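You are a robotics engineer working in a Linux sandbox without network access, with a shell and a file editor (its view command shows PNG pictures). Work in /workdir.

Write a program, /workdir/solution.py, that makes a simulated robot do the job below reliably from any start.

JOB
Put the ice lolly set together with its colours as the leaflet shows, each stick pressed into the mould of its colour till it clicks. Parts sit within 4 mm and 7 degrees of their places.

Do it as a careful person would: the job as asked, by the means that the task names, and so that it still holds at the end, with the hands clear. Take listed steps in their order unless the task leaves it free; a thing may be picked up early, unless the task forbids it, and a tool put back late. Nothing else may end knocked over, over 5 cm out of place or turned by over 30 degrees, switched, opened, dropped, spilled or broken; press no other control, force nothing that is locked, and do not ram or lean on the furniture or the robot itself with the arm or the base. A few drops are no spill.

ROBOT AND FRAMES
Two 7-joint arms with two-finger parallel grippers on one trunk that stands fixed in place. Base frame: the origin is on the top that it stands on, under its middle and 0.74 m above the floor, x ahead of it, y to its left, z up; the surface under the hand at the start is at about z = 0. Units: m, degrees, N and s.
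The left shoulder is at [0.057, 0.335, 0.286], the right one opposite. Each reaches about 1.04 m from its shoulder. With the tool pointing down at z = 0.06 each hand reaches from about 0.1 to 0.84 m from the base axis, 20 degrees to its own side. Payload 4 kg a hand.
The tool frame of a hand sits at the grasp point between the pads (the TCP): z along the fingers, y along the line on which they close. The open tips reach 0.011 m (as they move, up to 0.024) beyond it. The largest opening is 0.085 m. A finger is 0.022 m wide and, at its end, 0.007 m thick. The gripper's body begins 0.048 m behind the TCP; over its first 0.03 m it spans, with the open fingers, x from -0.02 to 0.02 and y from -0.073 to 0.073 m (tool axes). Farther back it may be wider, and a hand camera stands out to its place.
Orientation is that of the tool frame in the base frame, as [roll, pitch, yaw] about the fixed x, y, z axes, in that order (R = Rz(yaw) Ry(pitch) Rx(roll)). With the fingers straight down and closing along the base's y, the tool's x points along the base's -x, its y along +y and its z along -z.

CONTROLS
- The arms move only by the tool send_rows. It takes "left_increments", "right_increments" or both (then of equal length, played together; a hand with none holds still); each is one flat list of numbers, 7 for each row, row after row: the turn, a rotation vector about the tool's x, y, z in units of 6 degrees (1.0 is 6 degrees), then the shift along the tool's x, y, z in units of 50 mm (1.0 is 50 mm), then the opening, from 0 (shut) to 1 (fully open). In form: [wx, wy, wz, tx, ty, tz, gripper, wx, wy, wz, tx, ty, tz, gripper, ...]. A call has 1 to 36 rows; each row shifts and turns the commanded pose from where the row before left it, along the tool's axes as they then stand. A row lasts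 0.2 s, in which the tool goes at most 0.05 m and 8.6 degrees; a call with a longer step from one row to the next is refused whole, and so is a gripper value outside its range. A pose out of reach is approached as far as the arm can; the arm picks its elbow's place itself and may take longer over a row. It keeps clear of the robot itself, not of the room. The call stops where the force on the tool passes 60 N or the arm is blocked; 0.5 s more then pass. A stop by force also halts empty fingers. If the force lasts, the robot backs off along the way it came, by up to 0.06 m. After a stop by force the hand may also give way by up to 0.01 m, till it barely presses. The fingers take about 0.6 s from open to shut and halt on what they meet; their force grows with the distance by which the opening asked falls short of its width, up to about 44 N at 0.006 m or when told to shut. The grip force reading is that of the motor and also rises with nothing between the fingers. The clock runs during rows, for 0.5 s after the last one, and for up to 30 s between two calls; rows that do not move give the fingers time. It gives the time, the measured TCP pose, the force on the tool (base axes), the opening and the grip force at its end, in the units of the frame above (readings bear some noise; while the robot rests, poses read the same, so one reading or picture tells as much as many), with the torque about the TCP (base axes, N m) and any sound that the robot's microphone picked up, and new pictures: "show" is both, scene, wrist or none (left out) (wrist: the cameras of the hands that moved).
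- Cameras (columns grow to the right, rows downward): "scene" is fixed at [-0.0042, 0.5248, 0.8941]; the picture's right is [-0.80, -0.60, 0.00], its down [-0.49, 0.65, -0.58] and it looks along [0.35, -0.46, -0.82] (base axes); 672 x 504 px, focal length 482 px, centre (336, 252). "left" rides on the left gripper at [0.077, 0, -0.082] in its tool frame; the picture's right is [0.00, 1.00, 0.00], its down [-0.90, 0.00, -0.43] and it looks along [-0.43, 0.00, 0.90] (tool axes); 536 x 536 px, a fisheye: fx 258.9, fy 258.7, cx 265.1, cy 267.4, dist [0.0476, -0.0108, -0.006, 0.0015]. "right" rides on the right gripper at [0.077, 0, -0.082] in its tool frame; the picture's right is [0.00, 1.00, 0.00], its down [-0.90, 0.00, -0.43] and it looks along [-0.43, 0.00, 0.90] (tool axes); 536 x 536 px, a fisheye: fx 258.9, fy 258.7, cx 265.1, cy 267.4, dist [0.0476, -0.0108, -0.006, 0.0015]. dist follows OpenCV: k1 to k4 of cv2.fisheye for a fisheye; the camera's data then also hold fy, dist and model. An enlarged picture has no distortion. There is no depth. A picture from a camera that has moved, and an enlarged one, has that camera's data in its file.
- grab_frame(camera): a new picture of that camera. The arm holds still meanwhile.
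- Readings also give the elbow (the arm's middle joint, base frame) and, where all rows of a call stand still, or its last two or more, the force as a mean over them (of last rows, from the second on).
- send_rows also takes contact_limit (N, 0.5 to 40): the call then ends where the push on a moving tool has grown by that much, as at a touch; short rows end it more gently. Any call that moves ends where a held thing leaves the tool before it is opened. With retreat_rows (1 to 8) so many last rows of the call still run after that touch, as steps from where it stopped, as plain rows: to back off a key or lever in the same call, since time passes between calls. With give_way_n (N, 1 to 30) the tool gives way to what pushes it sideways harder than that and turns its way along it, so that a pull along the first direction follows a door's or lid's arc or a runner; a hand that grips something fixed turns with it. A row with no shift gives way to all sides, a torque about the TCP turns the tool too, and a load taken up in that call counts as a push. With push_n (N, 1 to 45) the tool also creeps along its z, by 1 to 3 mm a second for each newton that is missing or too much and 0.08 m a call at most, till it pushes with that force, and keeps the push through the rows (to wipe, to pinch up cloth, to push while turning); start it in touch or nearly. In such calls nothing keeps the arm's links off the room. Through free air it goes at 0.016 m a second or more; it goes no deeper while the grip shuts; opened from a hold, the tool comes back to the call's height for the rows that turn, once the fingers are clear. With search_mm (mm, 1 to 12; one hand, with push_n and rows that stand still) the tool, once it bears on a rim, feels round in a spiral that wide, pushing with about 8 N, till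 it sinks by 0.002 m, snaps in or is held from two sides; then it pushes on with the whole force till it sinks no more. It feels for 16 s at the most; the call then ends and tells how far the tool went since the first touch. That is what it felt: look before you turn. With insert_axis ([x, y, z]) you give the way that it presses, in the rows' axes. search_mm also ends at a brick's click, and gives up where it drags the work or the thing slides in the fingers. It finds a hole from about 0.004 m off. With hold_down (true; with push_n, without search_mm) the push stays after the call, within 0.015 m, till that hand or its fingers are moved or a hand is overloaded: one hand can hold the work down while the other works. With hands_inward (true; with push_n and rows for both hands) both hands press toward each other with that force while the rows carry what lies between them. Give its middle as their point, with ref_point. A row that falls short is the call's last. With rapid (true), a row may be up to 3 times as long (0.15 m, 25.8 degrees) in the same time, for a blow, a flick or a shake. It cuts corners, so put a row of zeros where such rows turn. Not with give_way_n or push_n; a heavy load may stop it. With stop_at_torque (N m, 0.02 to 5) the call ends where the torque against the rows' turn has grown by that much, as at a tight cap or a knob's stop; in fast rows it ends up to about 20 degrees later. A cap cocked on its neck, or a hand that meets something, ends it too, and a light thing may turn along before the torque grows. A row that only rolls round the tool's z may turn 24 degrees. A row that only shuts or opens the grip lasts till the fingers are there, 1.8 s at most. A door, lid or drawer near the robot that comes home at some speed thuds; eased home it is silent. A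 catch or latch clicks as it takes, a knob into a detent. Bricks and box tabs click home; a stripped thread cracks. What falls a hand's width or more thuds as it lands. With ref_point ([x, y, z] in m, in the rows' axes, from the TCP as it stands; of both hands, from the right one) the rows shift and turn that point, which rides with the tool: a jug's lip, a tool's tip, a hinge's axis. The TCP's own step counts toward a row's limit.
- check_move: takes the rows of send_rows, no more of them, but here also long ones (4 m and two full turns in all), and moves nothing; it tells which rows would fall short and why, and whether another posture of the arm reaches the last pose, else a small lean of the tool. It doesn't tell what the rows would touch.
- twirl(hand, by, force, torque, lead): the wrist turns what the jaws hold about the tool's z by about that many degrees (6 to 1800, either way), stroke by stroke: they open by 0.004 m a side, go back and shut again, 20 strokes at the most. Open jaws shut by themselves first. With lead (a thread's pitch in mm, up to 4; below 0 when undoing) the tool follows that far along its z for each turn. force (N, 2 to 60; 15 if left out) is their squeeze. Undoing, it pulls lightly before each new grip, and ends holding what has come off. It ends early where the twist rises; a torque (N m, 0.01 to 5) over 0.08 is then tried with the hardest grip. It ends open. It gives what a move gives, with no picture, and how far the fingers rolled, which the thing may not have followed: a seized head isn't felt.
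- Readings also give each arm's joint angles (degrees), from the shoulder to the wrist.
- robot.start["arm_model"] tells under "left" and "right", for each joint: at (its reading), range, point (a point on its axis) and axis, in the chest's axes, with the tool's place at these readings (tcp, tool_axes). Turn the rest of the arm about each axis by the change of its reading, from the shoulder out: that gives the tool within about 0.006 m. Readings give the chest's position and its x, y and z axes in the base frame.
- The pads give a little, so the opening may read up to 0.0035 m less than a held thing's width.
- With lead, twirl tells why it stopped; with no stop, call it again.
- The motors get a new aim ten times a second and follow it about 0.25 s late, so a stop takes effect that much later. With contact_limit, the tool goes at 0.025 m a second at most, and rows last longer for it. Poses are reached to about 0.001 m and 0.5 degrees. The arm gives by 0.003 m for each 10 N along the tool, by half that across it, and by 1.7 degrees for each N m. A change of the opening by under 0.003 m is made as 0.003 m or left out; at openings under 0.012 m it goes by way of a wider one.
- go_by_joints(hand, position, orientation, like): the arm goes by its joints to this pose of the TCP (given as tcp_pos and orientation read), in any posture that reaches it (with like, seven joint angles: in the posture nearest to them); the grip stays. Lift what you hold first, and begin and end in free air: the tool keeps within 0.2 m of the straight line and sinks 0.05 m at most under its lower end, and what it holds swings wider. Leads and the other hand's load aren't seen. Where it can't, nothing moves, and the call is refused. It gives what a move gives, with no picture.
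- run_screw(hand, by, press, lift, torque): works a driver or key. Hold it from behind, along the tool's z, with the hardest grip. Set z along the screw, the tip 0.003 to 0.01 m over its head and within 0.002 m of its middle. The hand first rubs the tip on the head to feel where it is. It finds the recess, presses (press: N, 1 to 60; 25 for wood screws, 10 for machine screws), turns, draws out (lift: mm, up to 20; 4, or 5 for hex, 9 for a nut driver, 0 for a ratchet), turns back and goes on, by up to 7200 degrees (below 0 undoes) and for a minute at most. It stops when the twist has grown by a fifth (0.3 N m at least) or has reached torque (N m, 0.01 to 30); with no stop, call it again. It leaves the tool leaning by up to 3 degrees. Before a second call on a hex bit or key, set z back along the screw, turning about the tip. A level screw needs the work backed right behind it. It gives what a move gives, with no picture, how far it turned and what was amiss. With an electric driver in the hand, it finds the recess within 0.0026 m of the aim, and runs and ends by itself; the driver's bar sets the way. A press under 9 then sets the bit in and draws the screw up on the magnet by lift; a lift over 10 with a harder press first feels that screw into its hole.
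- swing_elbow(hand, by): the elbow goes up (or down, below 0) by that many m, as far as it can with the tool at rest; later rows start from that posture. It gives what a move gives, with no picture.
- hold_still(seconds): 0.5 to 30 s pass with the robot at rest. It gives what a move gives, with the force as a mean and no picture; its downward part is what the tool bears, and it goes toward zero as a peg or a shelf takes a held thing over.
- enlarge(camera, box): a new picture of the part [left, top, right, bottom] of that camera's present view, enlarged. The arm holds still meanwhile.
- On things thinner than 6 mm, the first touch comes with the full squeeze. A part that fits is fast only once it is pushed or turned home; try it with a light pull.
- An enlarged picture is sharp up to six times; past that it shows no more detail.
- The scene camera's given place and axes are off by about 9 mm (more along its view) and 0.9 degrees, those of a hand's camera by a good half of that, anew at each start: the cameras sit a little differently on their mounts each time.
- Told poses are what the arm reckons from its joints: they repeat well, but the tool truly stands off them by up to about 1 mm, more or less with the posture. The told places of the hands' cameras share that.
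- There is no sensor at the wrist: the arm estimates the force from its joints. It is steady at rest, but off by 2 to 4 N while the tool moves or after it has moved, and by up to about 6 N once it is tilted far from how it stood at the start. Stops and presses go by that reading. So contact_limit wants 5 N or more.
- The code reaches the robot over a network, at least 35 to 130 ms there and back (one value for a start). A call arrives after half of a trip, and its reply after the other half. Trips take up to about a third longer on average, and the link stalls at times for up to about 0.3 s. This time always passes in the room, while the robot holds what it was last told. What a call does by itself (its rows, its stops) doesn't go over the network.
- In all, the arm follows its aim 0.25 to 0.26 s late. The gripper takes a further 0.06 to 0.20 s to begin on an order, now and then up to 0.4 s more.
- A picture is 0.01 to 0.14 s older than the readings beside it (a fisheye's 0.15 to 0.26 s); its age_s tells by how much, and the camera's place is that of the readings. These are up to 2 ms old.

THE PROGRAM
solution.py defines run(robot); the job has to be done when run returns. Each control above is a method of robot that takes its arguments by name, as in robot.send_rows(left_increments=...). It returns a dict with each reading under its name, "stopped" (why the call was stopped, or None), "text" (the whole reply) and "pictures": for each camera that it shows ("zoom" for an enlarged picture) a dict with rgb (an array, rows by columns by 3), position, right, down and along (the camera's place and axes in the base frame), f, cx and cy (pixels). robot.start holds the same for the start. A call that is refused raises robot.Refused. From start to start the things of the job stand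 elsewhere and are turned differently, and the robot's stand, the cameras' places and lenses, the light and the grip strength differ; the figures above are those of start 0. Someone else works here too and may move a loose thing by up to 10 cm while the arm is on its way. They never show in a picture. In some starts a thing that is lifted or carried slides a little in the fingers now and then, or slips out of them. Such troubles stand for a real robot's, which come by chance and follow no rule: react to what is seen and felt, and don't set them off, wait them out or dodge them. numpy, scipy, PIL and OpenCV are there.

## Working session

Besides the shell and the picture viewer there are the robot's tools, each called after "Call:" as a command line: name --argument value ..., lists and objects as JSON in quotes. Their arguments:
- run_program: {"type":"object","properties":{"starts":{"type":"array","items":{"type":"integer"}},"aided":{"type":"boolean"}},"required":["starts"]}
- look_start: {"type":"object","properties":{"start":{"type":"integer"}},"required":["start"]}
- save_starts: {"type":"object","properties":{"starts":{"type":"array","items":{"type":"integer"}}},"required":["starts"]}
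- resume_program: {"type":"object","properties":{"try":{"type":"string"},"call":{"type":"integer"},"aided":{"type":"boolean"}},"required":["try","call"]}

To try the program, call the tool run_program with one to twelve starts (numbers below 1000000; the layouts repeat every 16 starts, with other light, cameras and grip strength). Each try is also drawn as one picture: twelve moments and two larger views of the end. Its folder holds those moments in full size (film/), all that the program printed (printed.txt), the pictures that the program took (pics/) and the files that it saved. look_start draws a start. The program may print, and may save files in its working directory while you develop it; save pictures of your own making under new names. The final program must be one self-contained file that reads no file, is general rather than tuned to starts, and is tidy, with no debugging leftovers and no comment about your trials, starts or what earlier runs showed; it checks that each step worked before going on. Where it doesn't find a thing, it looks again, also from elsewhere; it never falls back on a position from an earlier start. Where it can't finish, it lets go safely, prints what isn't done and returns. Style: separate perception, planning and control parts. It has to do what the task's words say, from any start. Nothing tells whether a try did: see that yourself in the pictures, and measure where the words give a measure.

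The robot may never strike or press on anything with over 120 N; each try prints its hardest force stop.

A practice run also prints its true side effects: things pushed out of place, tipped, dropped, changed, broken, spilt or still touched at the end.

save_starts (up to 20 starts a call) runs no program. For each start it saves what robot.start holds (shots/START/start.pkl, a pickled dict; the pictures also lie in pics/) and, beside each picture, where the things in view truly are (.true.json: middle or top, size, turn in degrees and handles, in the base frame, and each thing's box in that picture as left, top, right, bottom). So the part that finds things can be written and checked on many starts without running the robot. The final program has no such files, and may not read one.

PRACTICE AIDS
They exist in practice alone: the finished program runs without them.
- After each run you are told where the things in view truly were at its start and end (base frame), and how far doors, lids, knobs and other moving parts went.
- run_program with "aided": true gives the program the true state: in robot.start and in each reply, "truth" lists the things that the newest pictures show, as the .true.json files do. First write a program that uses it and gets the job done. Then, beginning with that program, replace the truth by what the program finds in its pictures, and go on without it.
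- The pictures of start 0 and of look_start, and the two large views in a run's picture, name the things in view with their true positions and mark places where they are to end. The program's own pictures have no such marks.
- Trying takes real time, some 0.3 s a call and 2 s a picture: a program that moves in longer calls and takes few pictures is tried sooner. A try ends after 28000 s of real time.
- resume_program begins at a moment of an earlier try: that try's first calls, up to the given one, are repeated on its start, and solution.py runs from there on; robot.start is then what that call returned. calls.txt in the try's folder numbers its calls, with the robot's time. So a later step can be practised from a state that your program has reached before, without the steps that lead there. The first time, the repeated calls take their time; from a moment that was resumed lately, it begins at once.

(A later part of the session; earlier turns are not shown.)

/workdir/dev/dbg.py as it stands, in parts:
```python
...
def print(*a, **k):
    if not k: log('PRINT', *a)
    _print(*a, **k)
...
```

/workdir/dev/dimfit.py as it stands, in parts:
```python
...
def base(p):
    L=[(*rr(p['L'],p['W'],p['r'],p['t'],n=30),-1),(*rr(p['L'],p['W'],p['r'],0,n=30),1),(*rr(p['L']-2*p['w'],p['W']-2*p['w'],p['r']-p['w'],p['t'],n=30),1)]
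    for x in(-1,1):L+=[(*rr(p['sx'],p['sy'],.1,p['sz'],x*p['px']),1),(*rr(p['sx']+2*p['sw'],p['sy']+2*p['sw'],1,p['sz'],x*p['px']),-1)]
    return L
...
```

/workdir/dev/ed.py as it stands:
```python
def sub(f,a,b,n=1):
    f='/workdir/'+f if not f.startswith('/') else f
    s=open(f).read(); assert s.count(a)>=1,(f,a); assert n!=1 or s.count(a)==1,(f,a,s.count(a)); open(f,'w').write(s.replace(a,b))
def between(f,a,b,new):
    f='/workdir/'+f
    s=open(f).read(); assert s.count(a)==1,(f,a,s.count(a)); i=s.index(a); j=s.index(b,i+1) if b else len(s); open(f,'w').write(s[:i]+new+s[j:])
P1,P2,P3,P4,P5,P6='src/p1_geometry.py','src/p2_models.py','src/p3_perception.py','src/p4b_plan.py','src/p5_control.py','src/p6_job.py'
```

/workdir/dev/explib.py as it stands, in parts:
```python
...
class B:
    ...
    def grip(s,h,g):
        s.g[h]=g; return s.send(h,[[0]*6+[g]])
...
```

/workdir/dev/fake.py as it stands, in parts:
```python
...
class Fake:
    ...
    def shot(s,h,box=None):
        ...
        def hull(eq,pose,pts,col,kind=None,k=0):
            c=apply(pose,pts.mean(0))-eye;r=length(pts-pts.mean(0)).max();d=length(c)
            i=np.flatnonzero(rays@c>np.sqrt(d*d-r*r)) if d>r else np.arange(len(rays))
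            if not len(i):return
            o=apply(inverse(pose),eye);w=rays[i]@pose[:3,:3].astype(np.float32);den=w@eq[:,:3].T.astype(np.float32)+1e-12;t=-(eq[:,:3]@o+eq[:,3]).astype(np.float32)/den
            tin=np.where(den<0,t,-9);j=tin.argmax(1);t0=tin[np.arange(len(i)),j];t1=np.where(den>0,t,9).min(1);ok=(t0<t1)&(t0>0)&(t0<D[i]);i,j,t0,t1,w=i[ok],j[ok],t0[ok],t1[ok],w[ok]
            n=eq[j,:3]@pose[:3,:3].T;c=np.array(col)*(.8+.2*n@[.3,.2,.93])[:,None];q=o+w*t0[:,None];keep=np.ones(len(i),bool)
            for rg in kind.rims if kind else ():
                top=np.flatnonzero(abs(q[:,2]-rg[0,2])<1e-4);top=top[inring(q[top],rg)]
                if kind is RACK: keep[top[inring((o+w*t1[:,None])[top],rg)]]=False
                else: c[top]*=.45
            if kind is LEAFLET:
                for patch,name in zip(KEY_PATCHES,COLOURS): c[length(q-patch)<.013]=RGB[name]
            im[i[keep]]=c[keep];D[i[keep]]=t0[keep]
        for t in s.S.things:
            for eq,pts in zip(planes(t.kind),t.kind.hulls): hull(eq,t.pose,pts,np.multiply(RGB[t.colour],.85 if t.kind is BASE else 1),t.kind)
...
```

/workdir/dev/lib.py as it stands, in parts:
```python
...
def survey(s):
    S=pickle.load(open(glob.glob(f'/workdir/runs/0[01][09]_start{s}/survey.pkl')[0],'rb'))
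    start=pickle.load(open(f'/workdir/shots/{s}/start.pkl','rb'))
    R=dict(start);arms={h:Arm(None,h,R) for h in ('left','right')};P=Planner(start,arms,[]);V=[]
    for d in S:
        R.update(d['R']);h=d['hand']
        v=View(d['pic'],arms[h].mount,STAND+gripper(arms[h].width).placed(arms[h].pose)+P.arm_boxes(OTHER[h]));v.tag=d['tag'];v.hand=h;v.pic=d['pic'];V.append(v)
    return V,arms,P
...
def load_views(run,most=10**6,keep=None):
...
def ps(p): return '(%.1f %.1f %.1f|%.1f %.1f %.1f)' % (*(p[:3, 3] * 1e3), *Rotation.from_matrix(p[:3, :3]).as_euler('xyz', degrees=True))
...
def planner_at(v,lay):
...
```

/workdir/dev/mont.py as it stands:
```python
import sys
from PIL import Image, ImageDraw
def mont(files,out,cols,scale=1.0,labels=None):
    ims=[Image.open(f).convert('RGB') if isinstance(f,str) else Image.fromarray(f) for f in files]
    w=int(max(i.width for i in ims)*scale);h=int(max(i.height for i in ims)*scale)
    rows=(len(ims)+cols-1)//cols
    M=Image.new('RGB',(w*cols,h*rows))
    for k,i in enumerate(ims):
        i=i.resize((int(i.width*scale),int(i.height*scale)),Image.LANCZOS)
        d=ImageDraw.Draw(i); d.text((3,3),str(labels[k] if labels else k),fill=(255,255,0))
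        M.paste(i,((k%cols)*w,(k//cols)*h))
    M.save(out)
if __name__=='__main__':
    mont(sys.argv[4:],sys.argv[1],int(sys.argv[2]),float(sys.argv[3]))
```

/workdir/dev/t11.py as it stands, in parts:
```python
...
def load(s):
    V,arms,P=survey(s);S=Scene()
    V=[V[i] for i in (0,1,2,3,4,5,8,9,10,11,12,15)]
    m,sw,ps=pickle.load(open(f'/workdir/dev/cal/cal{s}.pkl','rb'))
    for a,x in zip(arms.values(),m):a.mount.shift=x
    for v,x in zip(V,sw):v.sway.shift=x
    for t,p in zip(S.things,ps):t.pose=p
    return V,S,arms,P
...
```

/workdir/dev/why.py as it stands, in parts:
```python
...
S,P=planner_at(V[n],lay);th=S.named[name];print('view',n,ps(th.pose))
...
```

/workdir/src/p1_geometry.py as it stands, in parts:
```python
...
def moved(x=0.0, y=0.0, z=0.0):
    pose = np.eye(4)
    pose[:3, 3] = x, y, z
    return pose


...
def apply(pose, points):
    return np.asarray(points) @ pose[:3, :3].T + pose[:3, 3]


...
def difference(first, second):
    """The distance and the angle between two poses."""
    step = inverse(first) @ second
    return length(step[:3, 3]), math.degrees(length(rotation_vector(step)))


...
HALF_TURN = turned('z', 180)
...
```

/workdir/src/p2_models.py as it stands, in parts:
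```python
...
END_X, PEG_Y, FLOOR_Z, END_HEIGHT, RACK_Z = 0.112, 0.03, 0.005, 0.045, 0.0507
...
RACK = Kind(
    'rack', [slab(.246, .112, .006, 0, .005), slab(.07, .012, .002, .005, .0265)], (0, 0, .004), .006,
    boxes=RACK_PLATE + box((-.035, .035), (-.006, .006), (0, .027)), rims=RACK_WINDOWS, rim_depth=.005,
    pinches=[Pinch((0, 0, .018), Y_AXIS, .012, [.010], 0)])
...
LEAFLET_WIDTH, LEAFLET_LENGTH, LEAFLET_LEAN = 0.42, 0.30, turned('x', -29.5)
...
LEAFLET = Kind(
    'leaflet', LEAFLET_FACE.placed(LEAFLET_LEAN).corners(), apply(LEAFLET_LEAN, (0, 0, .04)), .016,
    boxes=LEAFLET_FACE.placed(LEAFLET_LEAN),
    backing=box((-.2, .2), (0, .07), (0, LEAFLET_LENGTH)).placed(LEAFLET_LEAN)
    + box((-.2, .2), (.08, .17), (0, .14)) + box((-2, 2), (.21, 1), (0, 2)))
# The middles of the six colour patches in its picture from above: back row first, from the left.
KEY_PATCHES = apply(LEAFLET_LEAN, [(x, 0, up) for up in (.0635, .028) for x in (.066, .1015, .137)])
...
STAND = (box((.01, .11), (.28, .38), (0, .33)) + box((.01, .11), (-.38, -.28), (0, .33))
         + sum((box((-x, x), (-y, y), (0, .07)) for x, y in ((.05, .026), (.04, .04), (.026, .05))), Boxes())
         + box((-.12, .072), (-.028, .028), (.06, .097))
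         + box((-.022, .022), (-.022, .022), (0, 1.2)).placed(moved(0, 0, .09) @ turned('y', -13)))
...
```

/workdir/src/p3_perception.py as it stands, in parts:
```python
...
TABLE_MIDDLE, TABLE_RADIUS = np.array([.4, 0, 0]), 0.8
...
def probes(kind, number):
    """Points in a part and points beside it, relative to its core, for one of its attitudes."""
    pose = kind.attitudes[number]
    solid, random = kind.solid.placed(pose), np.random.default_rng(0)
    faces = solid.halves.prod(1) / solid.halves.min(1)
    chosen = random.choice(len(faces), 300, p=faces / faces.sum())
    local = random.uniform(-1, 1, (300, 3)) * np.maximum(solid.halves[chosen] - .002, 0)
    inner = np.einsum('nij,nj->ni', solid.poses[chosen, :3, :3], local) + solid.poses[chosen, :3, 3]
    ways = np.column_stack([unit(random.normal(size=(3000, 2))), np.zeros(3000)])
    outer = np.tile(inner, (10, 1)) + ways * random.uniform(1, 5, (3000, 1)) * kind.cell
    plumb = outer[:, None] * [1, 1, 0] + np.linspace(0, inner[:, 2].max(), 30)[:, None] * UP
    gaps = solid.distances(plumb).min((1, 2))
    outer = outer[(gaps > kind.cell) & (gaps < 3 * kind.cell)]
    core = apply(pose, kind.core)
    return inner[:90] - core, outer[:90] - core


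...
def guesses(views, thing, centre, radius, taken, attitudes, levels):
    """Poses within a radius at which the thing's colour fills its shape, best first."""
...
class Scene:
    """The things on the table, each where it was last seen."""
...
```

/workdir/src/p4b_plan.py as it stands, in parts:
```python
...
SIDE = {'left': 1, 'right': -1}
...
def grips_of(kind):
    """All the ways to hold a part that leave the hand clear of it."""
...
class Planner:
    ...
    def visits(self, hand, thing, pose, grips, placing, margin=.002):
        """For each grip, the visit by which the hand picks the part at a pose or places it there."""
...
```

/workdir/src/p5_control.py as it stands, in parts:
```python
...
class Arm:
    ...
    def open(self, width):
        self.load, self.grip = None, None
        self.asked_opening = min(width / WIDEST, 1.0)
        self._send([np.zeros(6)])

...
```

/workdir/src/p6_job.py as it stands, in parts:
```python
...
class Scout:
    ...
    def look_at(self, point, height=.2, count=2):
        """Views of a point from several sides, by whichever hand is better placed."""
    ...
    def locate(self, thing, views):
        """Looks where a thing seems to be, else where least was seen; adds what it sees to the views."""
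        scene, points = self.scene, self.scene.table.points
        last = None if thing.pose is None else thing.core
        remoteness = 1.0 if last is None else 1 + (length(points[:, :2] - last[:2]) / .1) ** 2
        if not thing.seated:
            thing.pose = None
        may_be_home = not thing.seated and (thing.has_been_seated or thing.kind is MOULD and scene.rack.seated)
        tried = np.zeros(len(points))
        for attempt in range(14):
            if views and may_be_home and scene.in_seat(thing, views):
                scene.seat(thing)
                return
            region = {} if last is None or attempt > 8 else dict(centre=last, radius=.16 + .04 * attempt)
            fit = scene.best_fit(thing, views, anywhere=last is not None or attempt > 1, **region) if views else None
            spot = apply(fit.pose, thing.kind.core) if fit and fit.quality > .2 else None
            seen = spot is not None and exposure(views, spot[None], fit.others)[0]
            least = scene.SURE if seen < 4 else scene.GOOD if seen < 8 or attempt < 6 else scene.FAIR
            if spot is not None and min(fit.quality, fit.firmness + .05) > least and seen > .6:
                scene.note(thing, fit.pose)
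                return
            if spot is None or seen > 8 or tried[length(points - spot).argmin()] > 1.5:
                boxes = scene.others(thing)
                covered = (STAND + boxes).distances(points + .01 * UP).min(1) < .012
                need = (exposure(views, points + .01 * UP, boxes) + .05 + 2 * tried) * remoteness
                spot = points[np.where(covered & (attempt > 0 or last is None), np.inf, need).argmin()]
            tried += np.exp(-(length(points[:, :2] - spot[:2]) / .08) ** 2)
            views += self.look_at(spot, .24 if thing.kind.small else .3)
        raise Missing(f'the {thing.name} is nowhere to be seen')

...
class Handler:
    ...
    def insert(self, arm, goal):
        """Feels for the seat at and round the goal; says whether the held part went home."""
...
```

```bash
cd /workdir; cp -r src bak/ctx10_start; cat > /tmp/a3.py <<'E'
import sys;sys.path.insert(0,'/workdir/dev')
from lib import *
import lib
old=probes
def newp(kind,number):
    if kind is not LEAFLET: return old(kind,number)
    half=LEAFLET_WIDTH/2
    inner=apply(LEAFLET_LEAN,[(x,0,up) for x in np.linspace(-1,1,15)*(half-.01) for up in (.015,.04,.08,.12)])
    before=[(x,y,0) for x in np.linspace(-half,half,15) for y in (-.012,-.028)]
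    beside=apply(LEAFLET_LEAN,[(side*(half+gap),0,up) for side in (-1,1) for gap in (.012,.028,.045) for up in (.01,.025,.04,.06,.08)])
    return inner-kind.core,np.vstack([before,beside])-kind.core
def cases():
    for s in range(16):
        yield f's{s}',s,lambda s=s:[v for v in survey(s)[0]][:12]
    for d in sorted(glob.glob('/workdir/runs/018_*')+glob.glob('/workdir/runs/019_*')+glob.glob('/workdir/runs/02*')):
        r=d.split('/')[-1]
        def get(r=r):
            V=load_views(r,12)[1:13]
            for v in V: v.mount.shift=np.zeros(6)
            return V
        yield r,int(r.split('start')[1])%16,get
for k,(n,s,get) in enumerate(cases()):
    if k%2!=int(sys.argv[1]): continue
    V=get();S=Scene();T=pickle.load(open(f'/workdir/dev/cal/cal{s}.pkl','rb'))[2][0]
    o=[]
    for p in (old,newp):
        lib.probes=p
        G=guesses(V,S.leaflet,TABLE_MIDDLE,TABLE_RADIUS,STAND,LEAFLET.rests,(0.,))
        o.append(' '.join('%.0f/%.0f'%(1e3*difference(g,T)[0],difference(g,T)[1]) for g in G))
    print(n,'|',o[0],'|',o[1],flush=True)
E
(OMP_NUM_THREADS=1 python /tmp/a3.py 0 > /tmp/o0 2>&1 & OMP_NUM_THREADS=1 python /tmp/a3.py 1 > /tmp/o1 2>&1; wait); cat /tmp/o0 /tmp/o1
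```

```text
s0 | 375/5 38/11 98/180 | 14/1 481/94 377/9
s2 | 395/3 93/179 20/3 | 6/0 275/179 395/3
s4 | 22/7 432/3 115/172 | 11/1 314/175 409/4
s6 | 388/128 19/0 466/34 | 4/0 344/82 366/100
s8 | 20/2 94/179 231/55 | 7/1 360/93
s10 | 39/6 450/10 390/169 | 3/0 539/89 379/172
s12 | 26/4 422/122 388/53 | 3/1 420/129 491/53
s14 | 45/13 455/72 115/178 | 7/1 312/75 460/96
018_start0 | 375/2 71/24 100/176 | 6/1 475/91 391/12
018_start10 | 469/10 39/6 91/171 | 3/0 487/10 539/86
018_start14 | 61/19 98/178 35/17 | 7/1 312/75 461/103
018_start3 | 392/4 8/3 115/149 | 8/3 379/3 275/175
018_start8 | 97/8 79/29 407/102 | 7/1 360/93 362/88
019_start12 | 26/4 422/122 391/60 | 3/1 420/129 491/53
019_start15 | 29/3 466/10 132/39 | 8/3 363/175 482/10
019_start4 | 16/4 248/60 427/7 | 11/1 310/175 414/3
019_start6 | 382/128 19/0 373/89 | 4/0 344/82 366/100
020_start33 | 4/1 90/179 388/78 | 4/1
020_start35 | 392/1 20/3 277/178 | 8/3 379/6 295/175
020_start39 | 25/2 90/176 207/65 | 9/1 528/90 361/92
020_start43 | 17/1 410/94 105/177 | 2/1 425/98 434/88
022_start36 | 16/4 274/64 194/162 | 11/1 414/3 314/176
023_start36 | 16/4 274/64 194/169 | 11/1 314/175 411/3
023_start38 | 4/0 357/89 361/128 | 4/0 359/82 366/100
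023_start41 | 386/5 23/5 119/173 | 2/1 390/1 273/177
023_start43 | 2/1 410/94 105/177 | 2/1 425/98 451/85
024_start38 | 4/0 331/85 361/128 | 4/0 357/89 366/100
024_start41 | 386/5 23/5 119/173 | 2/1 390/1 273/177
024_start45 | 417/3 23/3 103/168 | 6/0 286/178 416/10
024_start47 | 24/3 466/10 70/165 | 7/0 363/175 466/10
025_start49 | 29/1 90/179 388/78 | 4/1 467/93
025_start51 | 392/3 8/3 277/178 | 8/3 379/6 277/175
025_start53 | 20/4 125/40 374/89 | 4/0 325/86 569/92
025_start55 | 28/2 90/176 205/58 | 9/2 361/92 528/90
025_start57 | 385/1 23/5 118/177 | 2/1 390/1 273/177
025_start59 | 17/1 443/91 106/177 | 2/1 425/98 451/85
s1 | 26/4 192/52 104/179 | 4/1
s3 | 376/3 20/3 112/179 | 8/1 275/175 379/3
s5 | 32/4 125/40 107/179 | 4/0 344/89 550/85
s7 | 28/2 122/171 204/55 | 9/2 528/90 396/84
s9 | 381/1 15/1 119/177 | 16/5 295/180 390/1
s11 | 23/1 435/85 411/91 | 2/1 410/94 449/88
s13 | 28/3 409/3 315/172 | 6/0 286/178 360/13
s15 | 29/3 499/23 105/178 | 8/3 362/171 466/10
018_start1 | 20/1 90/179 212/52 | 4/1
018_start11 | 17/1 426/94 105/174 | 2/1 442/94 434/95
018_start2 | 395/3 276/179 22/3 | 6/0 275/178 395/3
018_start7 | 28/2 90/176 220/55 | 9/2 528/90 364/87
018_start9 | 381/1 16/5 102/173 | 2/1 295/180 390/1
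019_start13 | 386/0 28/3 87/175 | 6/0 284/179 386/6
019_start24 | 46/2 148/99 89/34 | 9/2 360/93 361/89
019_start5 | 20/4 125/40 91/174 | 4/0 569/89 341/86
020_start32 | 374/1 38/11 98/176 | 14/1 375/9 475/91
020_start34 | 396/3 276/179 20/3 | 6/0 275/179 395/3
020_start36 | 16/4 274/64 194/172 | 17/1 411/3 314/175
020_start41 | 386/5 23/5 103/173 | 2/1 390/1 273/177
021_start36 | 16/4 253/60 194/172 | 11/1 414/3 314/176
023_start34 | 396/3 276/179 20/3 | 6/0 275/179 395/3
023_start37 | 34/4 95/174 129/53 | 4/0 325/86 564/92
023_start40 | 9/2 62/162 408/99 | 9/2 526/90 412/80
023_start42 | 15/6 469/10 91/171 | 3/0 496/0 525/83
024_start34 | 395/3 276/179 20/3 | 6/0 275/179 395/3
024_start39 | 28/2 90/176 205/58 | 9/1 528/90 345/92
024_start44 | 26/4 422/122 404/50 | 3/1 403/129 491/53
024_start46 | 20/1 65/36 99/178 | 7/1 374/75 329/103
025_start48 | 375/5 54/14 100/180 | 11/1 375/9 278/160
025_start50 | 395/3 276/179 93/179 | 6/0 275/178 394/3
025_start52 | 17/1 417/10 342/162 | 11/1 411/3 308/176
025_start54 | 19/0 332/82 361/128 | 4/0 344/82 349/104
025_start56 | 16/2 407/96 120/81 | 9/2 412/80 497/87
025_start58 | 472/7 15/6 91/178 | 3/0 487/10 374/172
```

```bash
cd /workdir; cat > /tmp/e1.py <<'E'
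exec(open('/workdir/dev/ed.py').read())
sub(P2,'''# The middles of the six colour patches''','''# Points on its lower part, and points round that part, where the table shows rather than the wall.
LEAFLET_PROBES = (
    apply(LEAFLET_LEAN, [(x, 0, up) for x in np.linspace(-.2, .2, 15) for up in (.015, .04, .08, .12)]),
    np.array([(x, y, 0) for x in np.linspace(-.21, .21, 15) for y in (-.012, -.028)]
             + [apply(LEAFLET_LEAN, (side * x, 0, up))
                for side in (-1, 1) for x in (.222, .238, .255) for up in (.01, .025, .04, .06, .08)]))
# The middles of the six colour patches''')
sub(P3,'''    pose = kind.attitudes[number]
    solid, random''','''    if kind is LEAFLET:
        return tuple(points - kind.core for points in LEAFLET_PROBES)
    pose = kind.attitudes[number]
    solid, random''')
sub(P6,'''            views += self.look_at(spot, .24 if thing.kind.small else .3)''','''            views += self.look_at(spot, .43 if scene.leaflet.lost else .24 if thing.kind.small else .3)''')
E
python /tmp/e1.py; grep -n "def apply" -A6 src/p1_geometry.py; grep -v "^ *[0-9]*    best" runs/025_start58/log.txt | cut -c1-220 | head -120
```

```text
61:def apply(pose, points):
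62-    return np.asarray(points) @ pose[:3, :3].T + pose[:3, 3]
63-
64-
65-def length(vectors):
66-    return np.sqrt(np.einsum('...i,...i', vectors, vectors))
67-
   70   calibrated [array([ 2.4, -1.5,  9.7,  0. , -0.1,  0.4]), array([-0.4,  1. , 14.2, -0.3,  0. , -0.3])]
   70   calibrated [array([ 2.8,  0.1,  7.2,  0. , -0.2,  0.4]), array([-1.5,  3.2, 12.2, -0.1,  0.2, -0.3])]
   70   calibrated [array([ 2.5, -0.1,  8.1,  0.1, -0.2,  0.4]), array([-1.2,  2.8, 12.8, -0.1,  0.2, -0.3])]
   70   calibrated [array([ 3.4,  0.5,  7.8,  0.1, -0.2,  0.4]), array([-1.4,  4.5, 12.1, -0.1,  0.1, -0.4])]
   70 LOCATE red mould
   70  look_at [364.7 525.6  59.8]
  111 PLAN #31 second end ('3.0', 'left p0 lean15 pen0', None, 'left p0 lean15 pen0') 0.1s
  126    refit second end v16 q0.86 f0.95 n203 (457.5 366.3 0.0|-0.1 -0.0 144.7) shift [-0.8  0.9  0.   0.1 -0.  -0.5 -0. ] 
  129    refit second end v18 q0.90 f0.95 n426 (457.5 366.4 0.0|-0.1 -0.0 144.7) shift [ 0.   0.1  0.   0.1 -0.   0.  -0. ] 
  134    #42 send l {'contact_limit': 6.0} [459.7 369.4  45.1] F [ 1.3  0.2 -1.1] w38.3 
  138 PLAN #44 second end ('2.2', None, None, 'left p0 lean14 pen0') 0.1s
  142    held second end v20 q0.52 f0.81 n201 (240.0 292.3 124.7|-1.1 0.5 81.9) shift [-2.4 -1.3  0.7  2.8  1.  -0.1 -0.2] 0.8s
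  142    refit base v20 q0.87 f0.81 n383 (225.9 181.5 -0.5|0.2 -0.1 -98.1) shift [-0.5  1.2 -0.6 -0.  -0.1 -0.  -0.1] 
  149    held second end v22 q0.83 f0.82 n202 (241.0 292.6 29.0|0.1 -0.4 81.9) shift [-0.3  0.1 -0.1  0.2  0.3  0.1 -0. ] 0.9s
  149    refit base v22 q0.84 f0.66 n321 (225.3 181.4 -0.0|-0.0 -0.1 -98.2) shift [-0.6 -0.  -0.  -0.1  0.  -0.1  0. ] 
  151   insert (242.1 292.5 23.9|-0.3 -0.0 81.8) goal (241.4 292.3 5.0|0.0 0.0 81.8)
  157    #58 send l {'contact_limit': 6.0} [247.7 290.3  50.6] F [ 0.8 -1.6  0.2] w16.0 row 10 : 
  157   inserted True [-0.   0.1  0.4]
  160    refit base v24 q0.78 f0.72 n404 (225.0 181.5 -0.8|-0.0 0.0 -98.2) shift [-0.3  0.  -0.8  0.   0.   0.   0.2] 
  160    seated second end v24 q0.83 f0.74 n182 (241.0 292.5 4.2|0.1 0.1 -98.5) shift [ 0.1  0.1 -0.8  0.1 -0.1 -0.3 -0.1] 
  160    seated second end v24 q0.79 f0.67 n183 (241.1 292.4 4.1|0.2 -0.0 -98.4) shift [ 0.   0.1 -0.9 -0.1 -0.2 -0.2  0. ] 
  160 PLAN #62 first end ('1.0', 'right p0 lean0 pen0', None, 'right p0 lean0 pen0') 0.2s
  173    refit first end v26 q0.81 f0.86 n201 (344.2 82.9 -0.2|0.1 0.0 6.5) shift [ 1.5 -1.6 -0.2  0.1  0.  -0.3  0.1] 
  175    refit first end v28 q0.90 f0.92 n421 (344.1 83.0 -0.4|0.2 -0.0 6.4) shift [-0.   0.  -0.4  0.2  0.  -0.1 -0.4] 
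  180    #73 send r {'contact_limit': 6.0} [343.7  82.7  45.2] F [-2.1  2.7  1.9] w38.3 
  183 PLAN #75 first end ('0.6', None, None, 'right p0 lean0 pen0') 0.1s
  187    held first end v30 q0.85 f0.87 n184 (207.9 71.3 124.3|1.4 0.3 81.6) shift [-0.3  0.6  0.7  0.4  1.3  0.  -0.1] 0.9s
  187    refit base v30 q0.88 f0.84 n269 (228.3 180.0 -0.2|-0.0 -0.0 -98.1) shift [ 3.3 -1.5 -0.2 -0.   0.   0.1 -0.1] 
  195    held first end v32 q0.82 f0.83 n190 (212.3 69.0 29.2|0.1 -0.3 82.7) shift [ 0.3 -0.6 -0.1 -0.4  0.1 -0.4 -0.2] 0.9s
  195    refit base v32 q0.91 f0.97 n262 (228.1 180.0 0.0|0.1 0.1 -98.0) shift [-0.2  0.   0.   0.  -0.1  0.1 -0.3] 
  198   insert (212.6 69.2 23.5|0.1 -0.3 81.7) goal (212.5 69.1 5.0|0.0 0.0 82.0)
  204    #89 send r {'contact_limit': 6.0} [212.8  69.3  51.5] F [-2.8  0.6  0.9] w16.0 row 10 : 
  204   inserted True [0.1 0.8 0.5]
  206    refit base v34 q0.79 f0.79 n366 (228.9 179.9 -0.5|-0.0 -0.0 -98.0) shift [ 0.8 -0.2 -0.5 -0.   0.  -0.  -0.6] 
  206    seated first end v34 q0.85 f0.93 n187 (212.9 69.9 4.2|0.2 -0.2 -98.1) shift [-0.5  1.  -0.8 -0.2 -0.2 -0.1 -0.1] 
  206    seated first end v34 q0.88 f0.97 n185 (213.1 69.7 3.6|-1.0 -0.3 -98.1) shift [ 0.4  0.9 -1.4 -0.2  1.  -0.1  0. ] 
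  206 PLAN #93 rack None 0.0s
  206 PLAN #93 rack ('0.9', 'left p0 lean0 pen0', None, 'left p0 lean0 pen0') 0.1s
  224    refit rack v35 q0.91 f0.92 n491 (193.8 -131.0 0.5|0.0 0.1 120.4) shift [-0.5  2.3  0.5 -0.1 -0.1  0.  -0.6] 
  226    refit rack v36 q0.90 f0.89 n1035 (193.5 -131.0 0.3|0.0 0.2 120.4) shift [-0.3 -0.   0.3 -0.2 -0.  -0.  -0.7] 
  232    #106 send l {'contact_limit': 6.0} [ 193.  -130.3   32.6] F [ 0.2  1.1 -0.7] w34.0 
  236 PLAN #108 rack ('0.3', None, None, 'left p0 lean0 pen0') 0.1s
  242    held rack v37 q0.92 f0.90 n561 (159.6 -120.1 119.3|-0.1 -0.1 90.2) shift [-0.2  0.8  1.4  0.   0.1  0.1 -0.1] 1.7s
  252    #115 send l {'contact_limit': 6.0} [ 160.7 -119.9   32.9] F [-0.5 -0.6 -0.3] w12.1 
  255  look_at [228.9 179.9   5. ]
  281    refit base v40 q0.88 f0.80 n694 (226.7 180.4 0.5|-0.0 -0.0 -98.0) shift [-2.2  0.6  0.5 -0.   0.1  0.  -0.4] 
  281    seated second end v40 q0.84 f0.93 n140 (242.1 291.0 6.0|-0.5 0.3 -97.7) shift [-0.  -0.5  1.   0.4  0.4  0.3 -0.3] 
  281    seated second end v40 q0.82 f0.86 n136 (242.0 291.7 6.4|-0.9 1.5 -97.4) shift [-0.  -0.5  1.4  1.6  0.7  0.6 -0.3] 
  281    seated first end v40 q0.74 f0.82 n131 (211.6 70.9 4.8|-0.5 0.5 -98.1) shift [ 0.7  1.1 -0.2  0.6  0.4 -0.1  0.1] 
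  281    seated first end v40 q0.76 f0.80 n219 (212.1 72.1 4.1|-0.2 2.5 -98.1) shift [ 0.8  1.2 -1.   2.5 -0.2 -0.1  0.2] 
  281 PLAN #127 rack None 0.0s
  281 PLAN #127 rack ('0.9', 'left p0 lean0 pen0', None, 'left p0 lean0 pen0') 0.1s
  294    refit rack v41 q0.92 f0.91 n497 (160.0 -120.7 0.3|0.0 0.1 89.9) shift [-0.  -0.7  0.3 -0.1  0.  -0.1 -0.6] 
  299    DOUBT rack v42 q0.06 f0.15 n544 (159.9 -120.1 0.4|0.0 0.1 88.6) shift [-0.   0.6  0.  -0.  -0.  -1.3  0.1] 
  299   ABSENT v42 ['rack']
  299 PRINT Trying again: the rack is not where it was.
  299 LOCATE rack
  299  look_at [ 160. -120.    0.]
  309 PLAN #143 rack ('1.6', 'left p0 lean0 pen0', None, 'left p0 lean0 pen0') 0.1s
  324    refit rack v45 q0.90 f0.89 n482 (181.3 -215.4 0.6|-0.0 -0.1 89.9) shift [-0.2 -2.   0.6  0.1 -0.  -0.1 -0.5] 
  327    refit rack v46 q0.91 f0.89 n1026 (181.4 -215.6 0.3|0.0 -0.1 89.9) shift [ 0.1 -0.2  0.3  0.1  0.   0.  -0.6] 
  331    #151 send l {'contact_limit': 6.0} [ 181.7 -216.    31.9] F [-0.2  2.2 -1.1] w33.7 
  334 PLAN #153 rack ('0.3', None, None, 'left p0 lean0 pen0') 0.1s
  343    held rack v47 q0.94 f0.97 n558 (158.3 -159.3 118.8|-0.0 -0.2 0.3) shift [-1.9 -0.9  0.9 -0.  -0.  -0.2 -0.1] 1.7s
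  353    #160 send l {'contact_limit': 6.0} [ 162.5 -161.2   32.6] F [-0.4  0.4  1.4] w12.1 
  356  look_at [226.7 180.4   5. ]
  379    refit base v50 q0.82 f0.79 n683 (226.8 180.6 0.5|-0.0 -0.0 -98.0) shift [ 0.1  0.2  0.5 -0.   0.   0.  -0.4] 
  379    seated second end v50 q0.81 f0.87 n138 (241.8 290.7 5.3|-0.3 -0.0 -97.6) shift [-0.5 -0.8  0.3  0.   0.3  0.4 -0.2] 
  379    seated second end v50 q0.81 f0.88 n137 (241.5 291.1 5.5|-0.9 0.5 -97.4) shift [-0.5 -0.7  0.5  0.6  0.8  0.6 -0.3] 
  379    seated first end v50 q0.80 f0.82 n138 (211.4 70.2 4.7|0.1 0.1 -97.8) shift [ 0.1  0.4 -0.3  0.1 -0.1  0.2 -0.2] 
  379    seated first end v50 q0.81 f0.87 n138 (212.2 71.6 4.9|-0.2 1.7 -97.9) shift [ 0.9  0.9 -0.1  1.7 -0.   0.1 -0. ] 
  379 PLAN #172 rack None 0.0s
  379 PLAN #172 rack ('0.6', 'left p0 lean0 pen0', None, 'left p0 lean0 pen0') 0.0s
  386    refit rack v51 q0.91 f0.90 n488 (162.8 -160.2 0.3|-0.0 0.1 0.1) shift [ 2.8 -0.2  0.3 -0.   0.1  0.1 -0.6] 
  388    refit rack v52 q0.91 f0.89 n1030 (163.0 -159.9 0.2|0.0 0.1 -0.0) shift [ 0.3  0.3  0.2  0.   0.1 -0.1 -0.5] 
  392    #180 send l {'contact_limit': 6.0} [ 162.7 -159.4   32.7] F [ 0.5  2.3 -0.1] w34.4 
  395 PLAN #182 rack ('0.2', None, None, 'left p0 lean0 pen0') 0.1s
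  400    held rack v53 q0.94 f0.94 n559 (160.6 -158.3 118.6|-0.0 0.1 -0.3) shift [-0.3  1.9  1.3  0.   0.   0.4 -0. ] 1.8s
  411    #189 send l {'contact_limit': 6.0} [ 159.5 -161.7   33.1] F [-0.1  2.8 -0.5] w12.1 
  414  look_at [226.8 180.6   5. ]
  427    refit base v56 q0.89 f0.85 n675 (227.8 180.7 0.0|-0.0 -0.0 -98.0) shift [ 0.9  0.   0.  -0.   0.   0.  -0. ] 
  427    seated second end v56 q0.67 f0.61 n129 (243.1 293.1 2.8|-0.0 -0.2 -98.2) shift [-0.2  1.6 -2.2 -0.2  0.  -0.2 -0.1] 
  427    seated second end v56 q0.77 f0.81 n130 (242.1 295.5 -0.9|-0.9 -0.7 -97.5) shift [-0.6  4.3 -5.9 -0.6  1.   0.5 -0. ] 
  427    seated first end v56 q0.69 f0.81 n94 (211.8 70.8 3.9|-0.3 -0.1 -98.7) shift [-0.3  1.1 -1.1 -0.   0.3 -0.7 -0.3] 
  427    seated first end v56 q0.70 f0.81 n95 (211.3 70.2 2.5|-0.9 -0.8 -98.8) shift [-0.4  0.8 -2.5 -0.6  1.1 -0.9 -0.1] 
  427 PLAN #201 rack None 0.0s
  427 PLAN #201 rack ('0.7', 'left p0 lean0 pen0', None, 'left p0 lean0 pen0') 0.1s
  435    refit rack v57 q0.91 f0.91 n492 (160.2 -161.0 0.2|0.0 0.1 -0.0) shift [ 0.2 -1.   0.2  0.   0.1 -0.  -0.5] 
  438    refit rack v58 q0.89 f0.87 n1042 (160.2 -160.8 -0.2|-0.0 0.1 0.0) shift [ 0.   0.1 -0.2 -0.   0.1  0.  -0.5] 
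  442    #209 send l {'contact_limit': 6.0} [ 160.4 -160.8   32.2] F [2.  1.4 0.4] w34.4 
  445 PLAN #211 rack ('0.2', None, None, 'left p0 lean0 pen0') 0.1s
  450    held rack v59 q0.95 f0.97 n564 (159.7 -159.1 119.4|0.0 0.1 0.4) shift [-0.1  1.   0.7 -0.  -0.  -0.3 -0. ] 1.8s
  460    #217 send l {'contact_limit': 6.0} [ 160.5 -161.5   32. ] F [0.3 0.8 0. ] w12.1 
  462  look_at [227.8 180.7   5. ]
  476    refit base v62 q0.91 f0.87 n679 (227.7 181.0 0.4|-0.0 -0.0 -98.0) shift [-0.   0.4  0.4 -0.   0.  -0.  -0.1] 
  476    seated second end v62 q0.80 f0.87 n129 (243.4 292.0 3.9|0.3 -0.1 -99.1) shift [-0.   0.2 -1.1 -0.2 -0.3 -1.1 -0.1] 
  476    seated second end v62 q0.76 f0.75 n125 (242.5 293.5 -0.5|-1.4 -3.0 -97.4) shift [ 0.2  3.  -5.5 -2.8  1.7  0.5  0.1] 
  476    seated first end v62 q0.75 f0.86 n92 (212.1 70.9 4.3|-0.4 0.0 -98.3) shift [ 0.1  0.8 -0.7  0.1  0.4 -0.3 -0.1] 
  476    seated first end v62 q0.80 f0.96 n93 (211.1 71.1 3.1|-1.8 0.5 -98.5) shift [-0.2  0.6 -1.9  0.7  1.8 -0.5 -0. ] 
  476 PRINT Looking everything over: there is no way to bring the rack to its place.
  476  look_at [227.7 181.    5. ]
  488    refit base v65 q0.79 f0.79 n681 (227.8 180.6 0.4|-0.0 -0.0 -97.9) shift [ 0.  -0.4  0.4 -0.   0.   0.1 -0.1] 
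  488    seated second end v65 q0.82 f0.95 n111 (243.7 292.1 4.1|0.3 -0.1 -98.2) shift [ 0.4  0.6 -0.9 -0.1 -0.3 -0.3 -0.2] 
  488    seated second end v65 q0.81 f0.92 n113 (243.2 293.5 2.9|-0.7 1.0 -97.8) shift [ 0.3  1.3 -2.1  1.1  0.6  0.1 -0.1] 
  488    seated first end v65 q0.72 f0.76 n113 (211.8 71.1 3.9|-0.4 0.4 -98.7) shift [-0.4  1.2 -1.1  0.4  0.3 -0.8 -0.2] 
  488    seated first end v65 q0.77 f0.88 n113 (210.9 70.9 2.4|-2.2 1.0 -99.7) shift [-0.5  0.6 -2.6  1.3  2.  -1.8 -0.1] 
  488 PLAN #238 rack None 0.0s
  488 PLAN #238 rack ('0.7', 'left p0 lean0 pen0', None, 'left p0 lean0 pen0') 0.1s
  496    refit rack v66 q0.92 f0.91 n493 (159.6 -160.1 0.0|-0.0 0.1 0.5) shift [-0.4 -0.1  0.  -0.   0.1  0.5 -0.6] 
  500    refit rack v67 q0.90 f0.88 n1039 (159.6 -160.2 -0.0|-0.0 0.1 0.5) shift [ 0.  -0.1 -0.  -0.   0.1 -0.  -0.5] 
  504    #248 send l {'contact_limit': 6.0} [ 159.5 -159.7   31.8] F [-0.7  0.5 -2. ] w34.4 
  507 PLAN #250 rack ('0.2', None, None, 'left p0 lean0 pen0') 0.2s
  511    held rack v68 q0.94 f0.93 n558 (160.0 -159.4 119.3|-0.2 0.0 -0.0) shift [-0.3  1.4  1.4 -0.  -0.   0.  -0. ] 1.8s
  521    #256 send l {'contact_limit': 6.0} [ 159.6 -160.9   32. ] F [ 0.1  0.2 -0.1] w12.1 
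  524  look_at [227.8 180.6   5. ]
  537    refit base v71 q0.86 f0.75 n678 (227.8 180.6 -0.1|-0.0 -0.0 -98.0) shift [ 0.  -0.1 -0.1 -0.   0.  -0.1 -0. ] 
  537    seated second end v71 q0.79 f0.89 n128 (243.4 292.5 3.3|0.4 -0.0 -99.1) shift [-0.   1.1 -1.7 -0.1 -0.4 -1.1 -0.2] 
  537    seated second end v71 q0.68 f0.70 n125 (243.2 292.6 0.5|0.3 -2.5 -99.3) shift [-0.   2.4 -4.5 -2.5  0.  -1.3  0.2] 
  537    seated first end v71 q0.69 f0.75 n92 (212.0 70.7 4.0|-0.3 -0.1 -98.3) shift [-0.1  1.1 -1.  -0.1  0.3 -0.3 -0.1] 
  537    seated first end v71 q0.65 f0.71 n92 (211.1 70.7 1.7|-1.6 0.7 -98.3) shift [-0.4  0.5 -3.3  0.9  1.5 -0.4  0. ] 
```

```bash
cd /workdir; cat dev/why.py; cat src/p4a_kin.py; cat > /tmp/a4.py <<'E'
import sys;sys.path.insert(0,'/workdir/dev')
from lib import *
V=load_views('025_start58',40,keep=lambda n,d:n in(34,35,40))
v=V[35];S,P=planner_at(v,10)
for t in S.things: print(t.name,ps(t.pose),t.seated)
for h in SIDE: print(h,ps(P.parking[h].pose),P.parking[h].joints)
for tw in (np.eye(4),HALF_TURN):
    goal=S.base.pose@moved(z=RACK_Z)@tw
    for h in SIDE:
        vs=P.visits(h,S.rack,goal,grips_of(RACK),True)
        print(h,[(round(x.cost,1),ps(x.grip.pose)) for x in vs if x])
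print(len(grips_of(RACK)))
E
python /tmp/a4.py; grep -h "PLAN.*rack" runs/02*_start42/log.txt runs/018_start10/log.txt | head
```

```text
# why.py RUN LAYOUT name viewno : what bars the picking of a part
import sys;sys.path.insert(0,'/workdir/dev')
from t16 import *
run,lay,name,n=sys.argv[1],int(sys.argv[2]),sys.argv[3],int(sys.argv[4])
V=load_views(run,n+30)
while n<len(V)-1 and V[n].d['things'][name][0] is None:n+=1
S,P=planner_at(V[n],lay);th=S.named[name];print('view',n,ps(th.pose))
print('near',[(t.name,round(th.boxes().clearance(np.eye(4)[None],t.boxes(),.06)[0]*1e3)) for t in S.things if t is not th and t.pose is not None and th.boxes().clearance(np.eye(4)[None],t.boxes(),.06)[0]<.06])
G=grips_of(th.kind)
for h in SIDE:
    v=[x for x in P.visits(h,th,th.pose,G,False) if x];print(h,len(v),[(round(x.cost,1),pinch(th,x.grip),round(lean(x))) for x in sorted(v,key=lambda x:x.cost)[:4]])


# ======================================================================================
# Planning
# ======================================================================================


def spins(axis, radians):
    """Rotation matrices about one axis, for an array of angles."""
    i, j = {'y': (2, 0), 'z': (0, 1)}[axis]
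    result = np.zeros(np.shape(radians) + (3, 3)) + np.eye(3)
    result[..., i, i] = result[..., j, j] = np.cos(radians)
    result[..., j, i] = np.sin(radians)
    result[..., i, j] = -np.sin(radians)
    return result


def ball_angles(rot, kept_small):
    """The z-y-z angles of rotations; of the two answers, that with one outer angle under 90."""
    angles = np.degrees(np.stack([np.arctan2(rot[..., 1, 2], rot[..., 0, 2]),
                                  np.arccos(np.clip(rot[..., 2, 2], -1, 1)),
                                  np.arctan2(rot[..., 2, 1], -rot[..., 2, 0])], axis=-1))
    other = wrapped(angles * [1, -1, 1] + [180, 0, 180])
    return np.where(np.abs(angles[..., kept_small, None]) > 90, other, angles)


class Linkage:
    """An arm as a ball shoulder, a hinged elbow and a ball wrist."""

    UPPER_ARM, FOREARM, HAND = 0.4208, 0.3143, 0.3095
    SENSES = {'left': (-1, 1, 1, 1, 1, 1, 1), 'right': (1, 1, -1, 1, -1, 1, -1)}
    SWIVELS = np.array([0.0, -20, 20, -40, 40, -60, 60])

    def __init__(self, start, hand):
        model = start['arm_model'][hand]
        self.shoulder = np.add(start['chest position'], model['point'][0][:2] + model['point'][1][2:])
        self.limits = np.array(model['range'])
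        self.senses = np.array(self.SENSES[hand])

    def forward(self, joints):
        """The elbows, wrists and tool poses of postures."""
        frames, rot = [], np.eye(3)
        for axis, angle in zip('zyzyzyz', np.radians(joints * self.senses).T):
            rot = rot @ spins(axis, angle)
            frames.append(rot)
        elbows = self.shoulder + self.UPPER_ARM * frames[2][..., 2]
        wrists = elbows + self.FOREARM * frames[4][..., 2]
        tools = np.tile(np.eye(4), (len(joints), 1, 1))
        tools[:, :3, :3] = rot @ HALF_TURN[:3, :3]
        tools[:, :3, 3] = wrists + self.HAND * rot[..., 2]
        return elbows, wrists, tools

    def postures(self, tools):
        """For each tool pose and swivel of the elbow: the joint angles, and their strain."""
        way = (tools[:, :3, 3] - self.HAND * tools[:, :3, 2] - self.shoulder)[:, None]
        span, along = length(way), unit(way)
        cos = (self.UPPER_ARM ** 2 + span ** 2 - self.FOREARM ** 2) / (2 * self.UPPER_ARM * span)
        lift = np.arccos(np.clip(cos, -1, 0.9999))[..., None]
        side = unit(np.cross(UP, along))
        swivel = np.radians(self.SWIVELS)[:, None]
        outward = np.cross(along, side) * np.cos(swivel) + side * np.sin(swivel)
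        upper = along * np.cos(lift) + outward * np.sin(lift)
        fore = unit(way - self.UPPER_ARM * upper)
        hinge = unit(np.cross(outward, along))
        at_shoulder = np.stack([np.cross(hinge, upper), hinge, upper], axis=-1)
        from_forearm = np.stack([np.cross(hinge, fore), hinge, fore], axis=-2)
        at_wrist = from_forearm @ (tools[:, None] @ HALF_TURN)[..., :3, :3]
        joints = self.senses * np.concatenate(
            [ball_angles(at_shoulder, 2), angle_between(upper, fore)[..., None],
             ball_angles(at_wrist, 0)], axis=-1)
        room = np.minimum(joints - self.limits[:, 0], self.limits[:, 1] - joints)
        room -= [10, 5, 10, 0, 10, 3, 10]
        room[..., 3] = np.minimum(room[..., 3], joints[..., 3] - 20)
        strain = (self.SWIVELS / 50) ** 2 + np.exp(-np.maximum(room, 0) / 10).sum(-1) * 2
        return joints, np.where(room.min(-1) > 2, strain, np.inf)
leaflet (634.7 197.4 1.2|0.1 -0.2 -93.1) False
draining block (470.2 -104.6 -0.7|-0.1 0.0 90.1) False
base (228.9 179.9 0.0|0.0 0.0 -98.0) True
rack (194.3 -133.2 0.6|-0.0 0.0 120.3) False
red mould (363.6 528.8 -0.4|-0.0 0.0 68.6) False
orange mould (475.9 541.1 -0.1|0.0 0.0 174.3) False
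yellow mould (356.6 244.5 -0.3|0.4 -0.7 101.4) False
green mould (522.1 460.2 -0.2|0.0 -0.0 160.5) False
blue mould (564.7 274.6 -0.2|-0.0 0.0 71.2) False
purple mould (482.1 218.0 -0.5|0.1 0.1 104.7) False
red stick (565.6 -63.2 15.4|106.0 0.0 158.5) False
orange stick (395.9 -225.4 15.4|106.0 0.0 -116.6) False
yellow stick (515.5 -235.4 15.5|106.0 0.0 130.4) False
green stick (426.4 39.2 15.2|106.0 -0.0 8.0) False
blue stick (553.9 65.0 15.4|106.0 0.0 74.0) False
purple stick (671.9 -155.3 15.3|106.0 -0.0 94.9) False
first end (213.3 69.0 5.0|0.0 0.0 -98.0) True
second end (244.5 290.8 5.0|0.0 0.0 -98.0) True
left (210.0 589.9 400.0|180.0 0.0 60.0) [-60.   -1.9   0.   91.4   0.   90.5  -0. ]
right (210.0 -589.7 400.0|180.0 0.0 -60.0) [-60.   -1.9  -0.   91.4  -0.   90.5  -0. ]
left []
right [(np.float64(0.3), '(-0.0 0.0 32.2|180.0 0.0 180.0)'), (np.float64(1.6), '(-0.0 0.0 32.2|180.0 0.0 0.0)'), (np.float64(0.8), '(-0.0 0.0 32.2|180.0 0.0 180.0)'), (np.float64(2.1), '(-0.0 0.0 32.2|180.0 0.0 0.0)')]
left []
right [(np.float64(1.6), '(-0.0 0.0 32.2|180.0 0.0 180.0)'), (np.float64(0.3), '(-0.0 0.0 32.2|180.0 0.0 0.0)'), (np.float64(2.1), '(-0.0 0.0 32.2|180.0 0.0 180.0)'), (np.float64(0.8), '(-0.0 0.0 32.2|180.0 0.0 0.0)')]
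4
  219 PLAN #98 rack None 0.0s
  219 PLAN #98 rack ('0.9', 'left p0 lean0 pen0', None, 'left p0 lean0 pen0') 0.0s
  246 PLAN #113 rack ('1.6', 'left p0 lean0 pen0', None, 'left p0 lean0 pen0') 0.0s
  270 PLAN #124 rack ('0.3', None, None, 'left p0 lean0 pen0') 0.1s
  287 PLAN #132 rack ('1.2', 'right p0 lean0 pen0', None, 'right p0 lean0 pen0') 0.0s
  311 PLAN #144 rack ('0.2', None, None, 'right p0 lean0 pen0') 0.0s
  233 PLAN #122 rack None 0.0s
  233 PLAN #122 rack ('0.9', 'left p0 lean0 pen0', None, 'left p0 lean0 pen0') 0.0s
  261 PLAN #137 rack ('0.3', None, None, 'left p0 lean0 pen0') 0.1s
  277 PLAN #145 rack ('2.4', 'right p0 lean0 pen0', None, 'right p0 lean0 pen0') 0.0s
```

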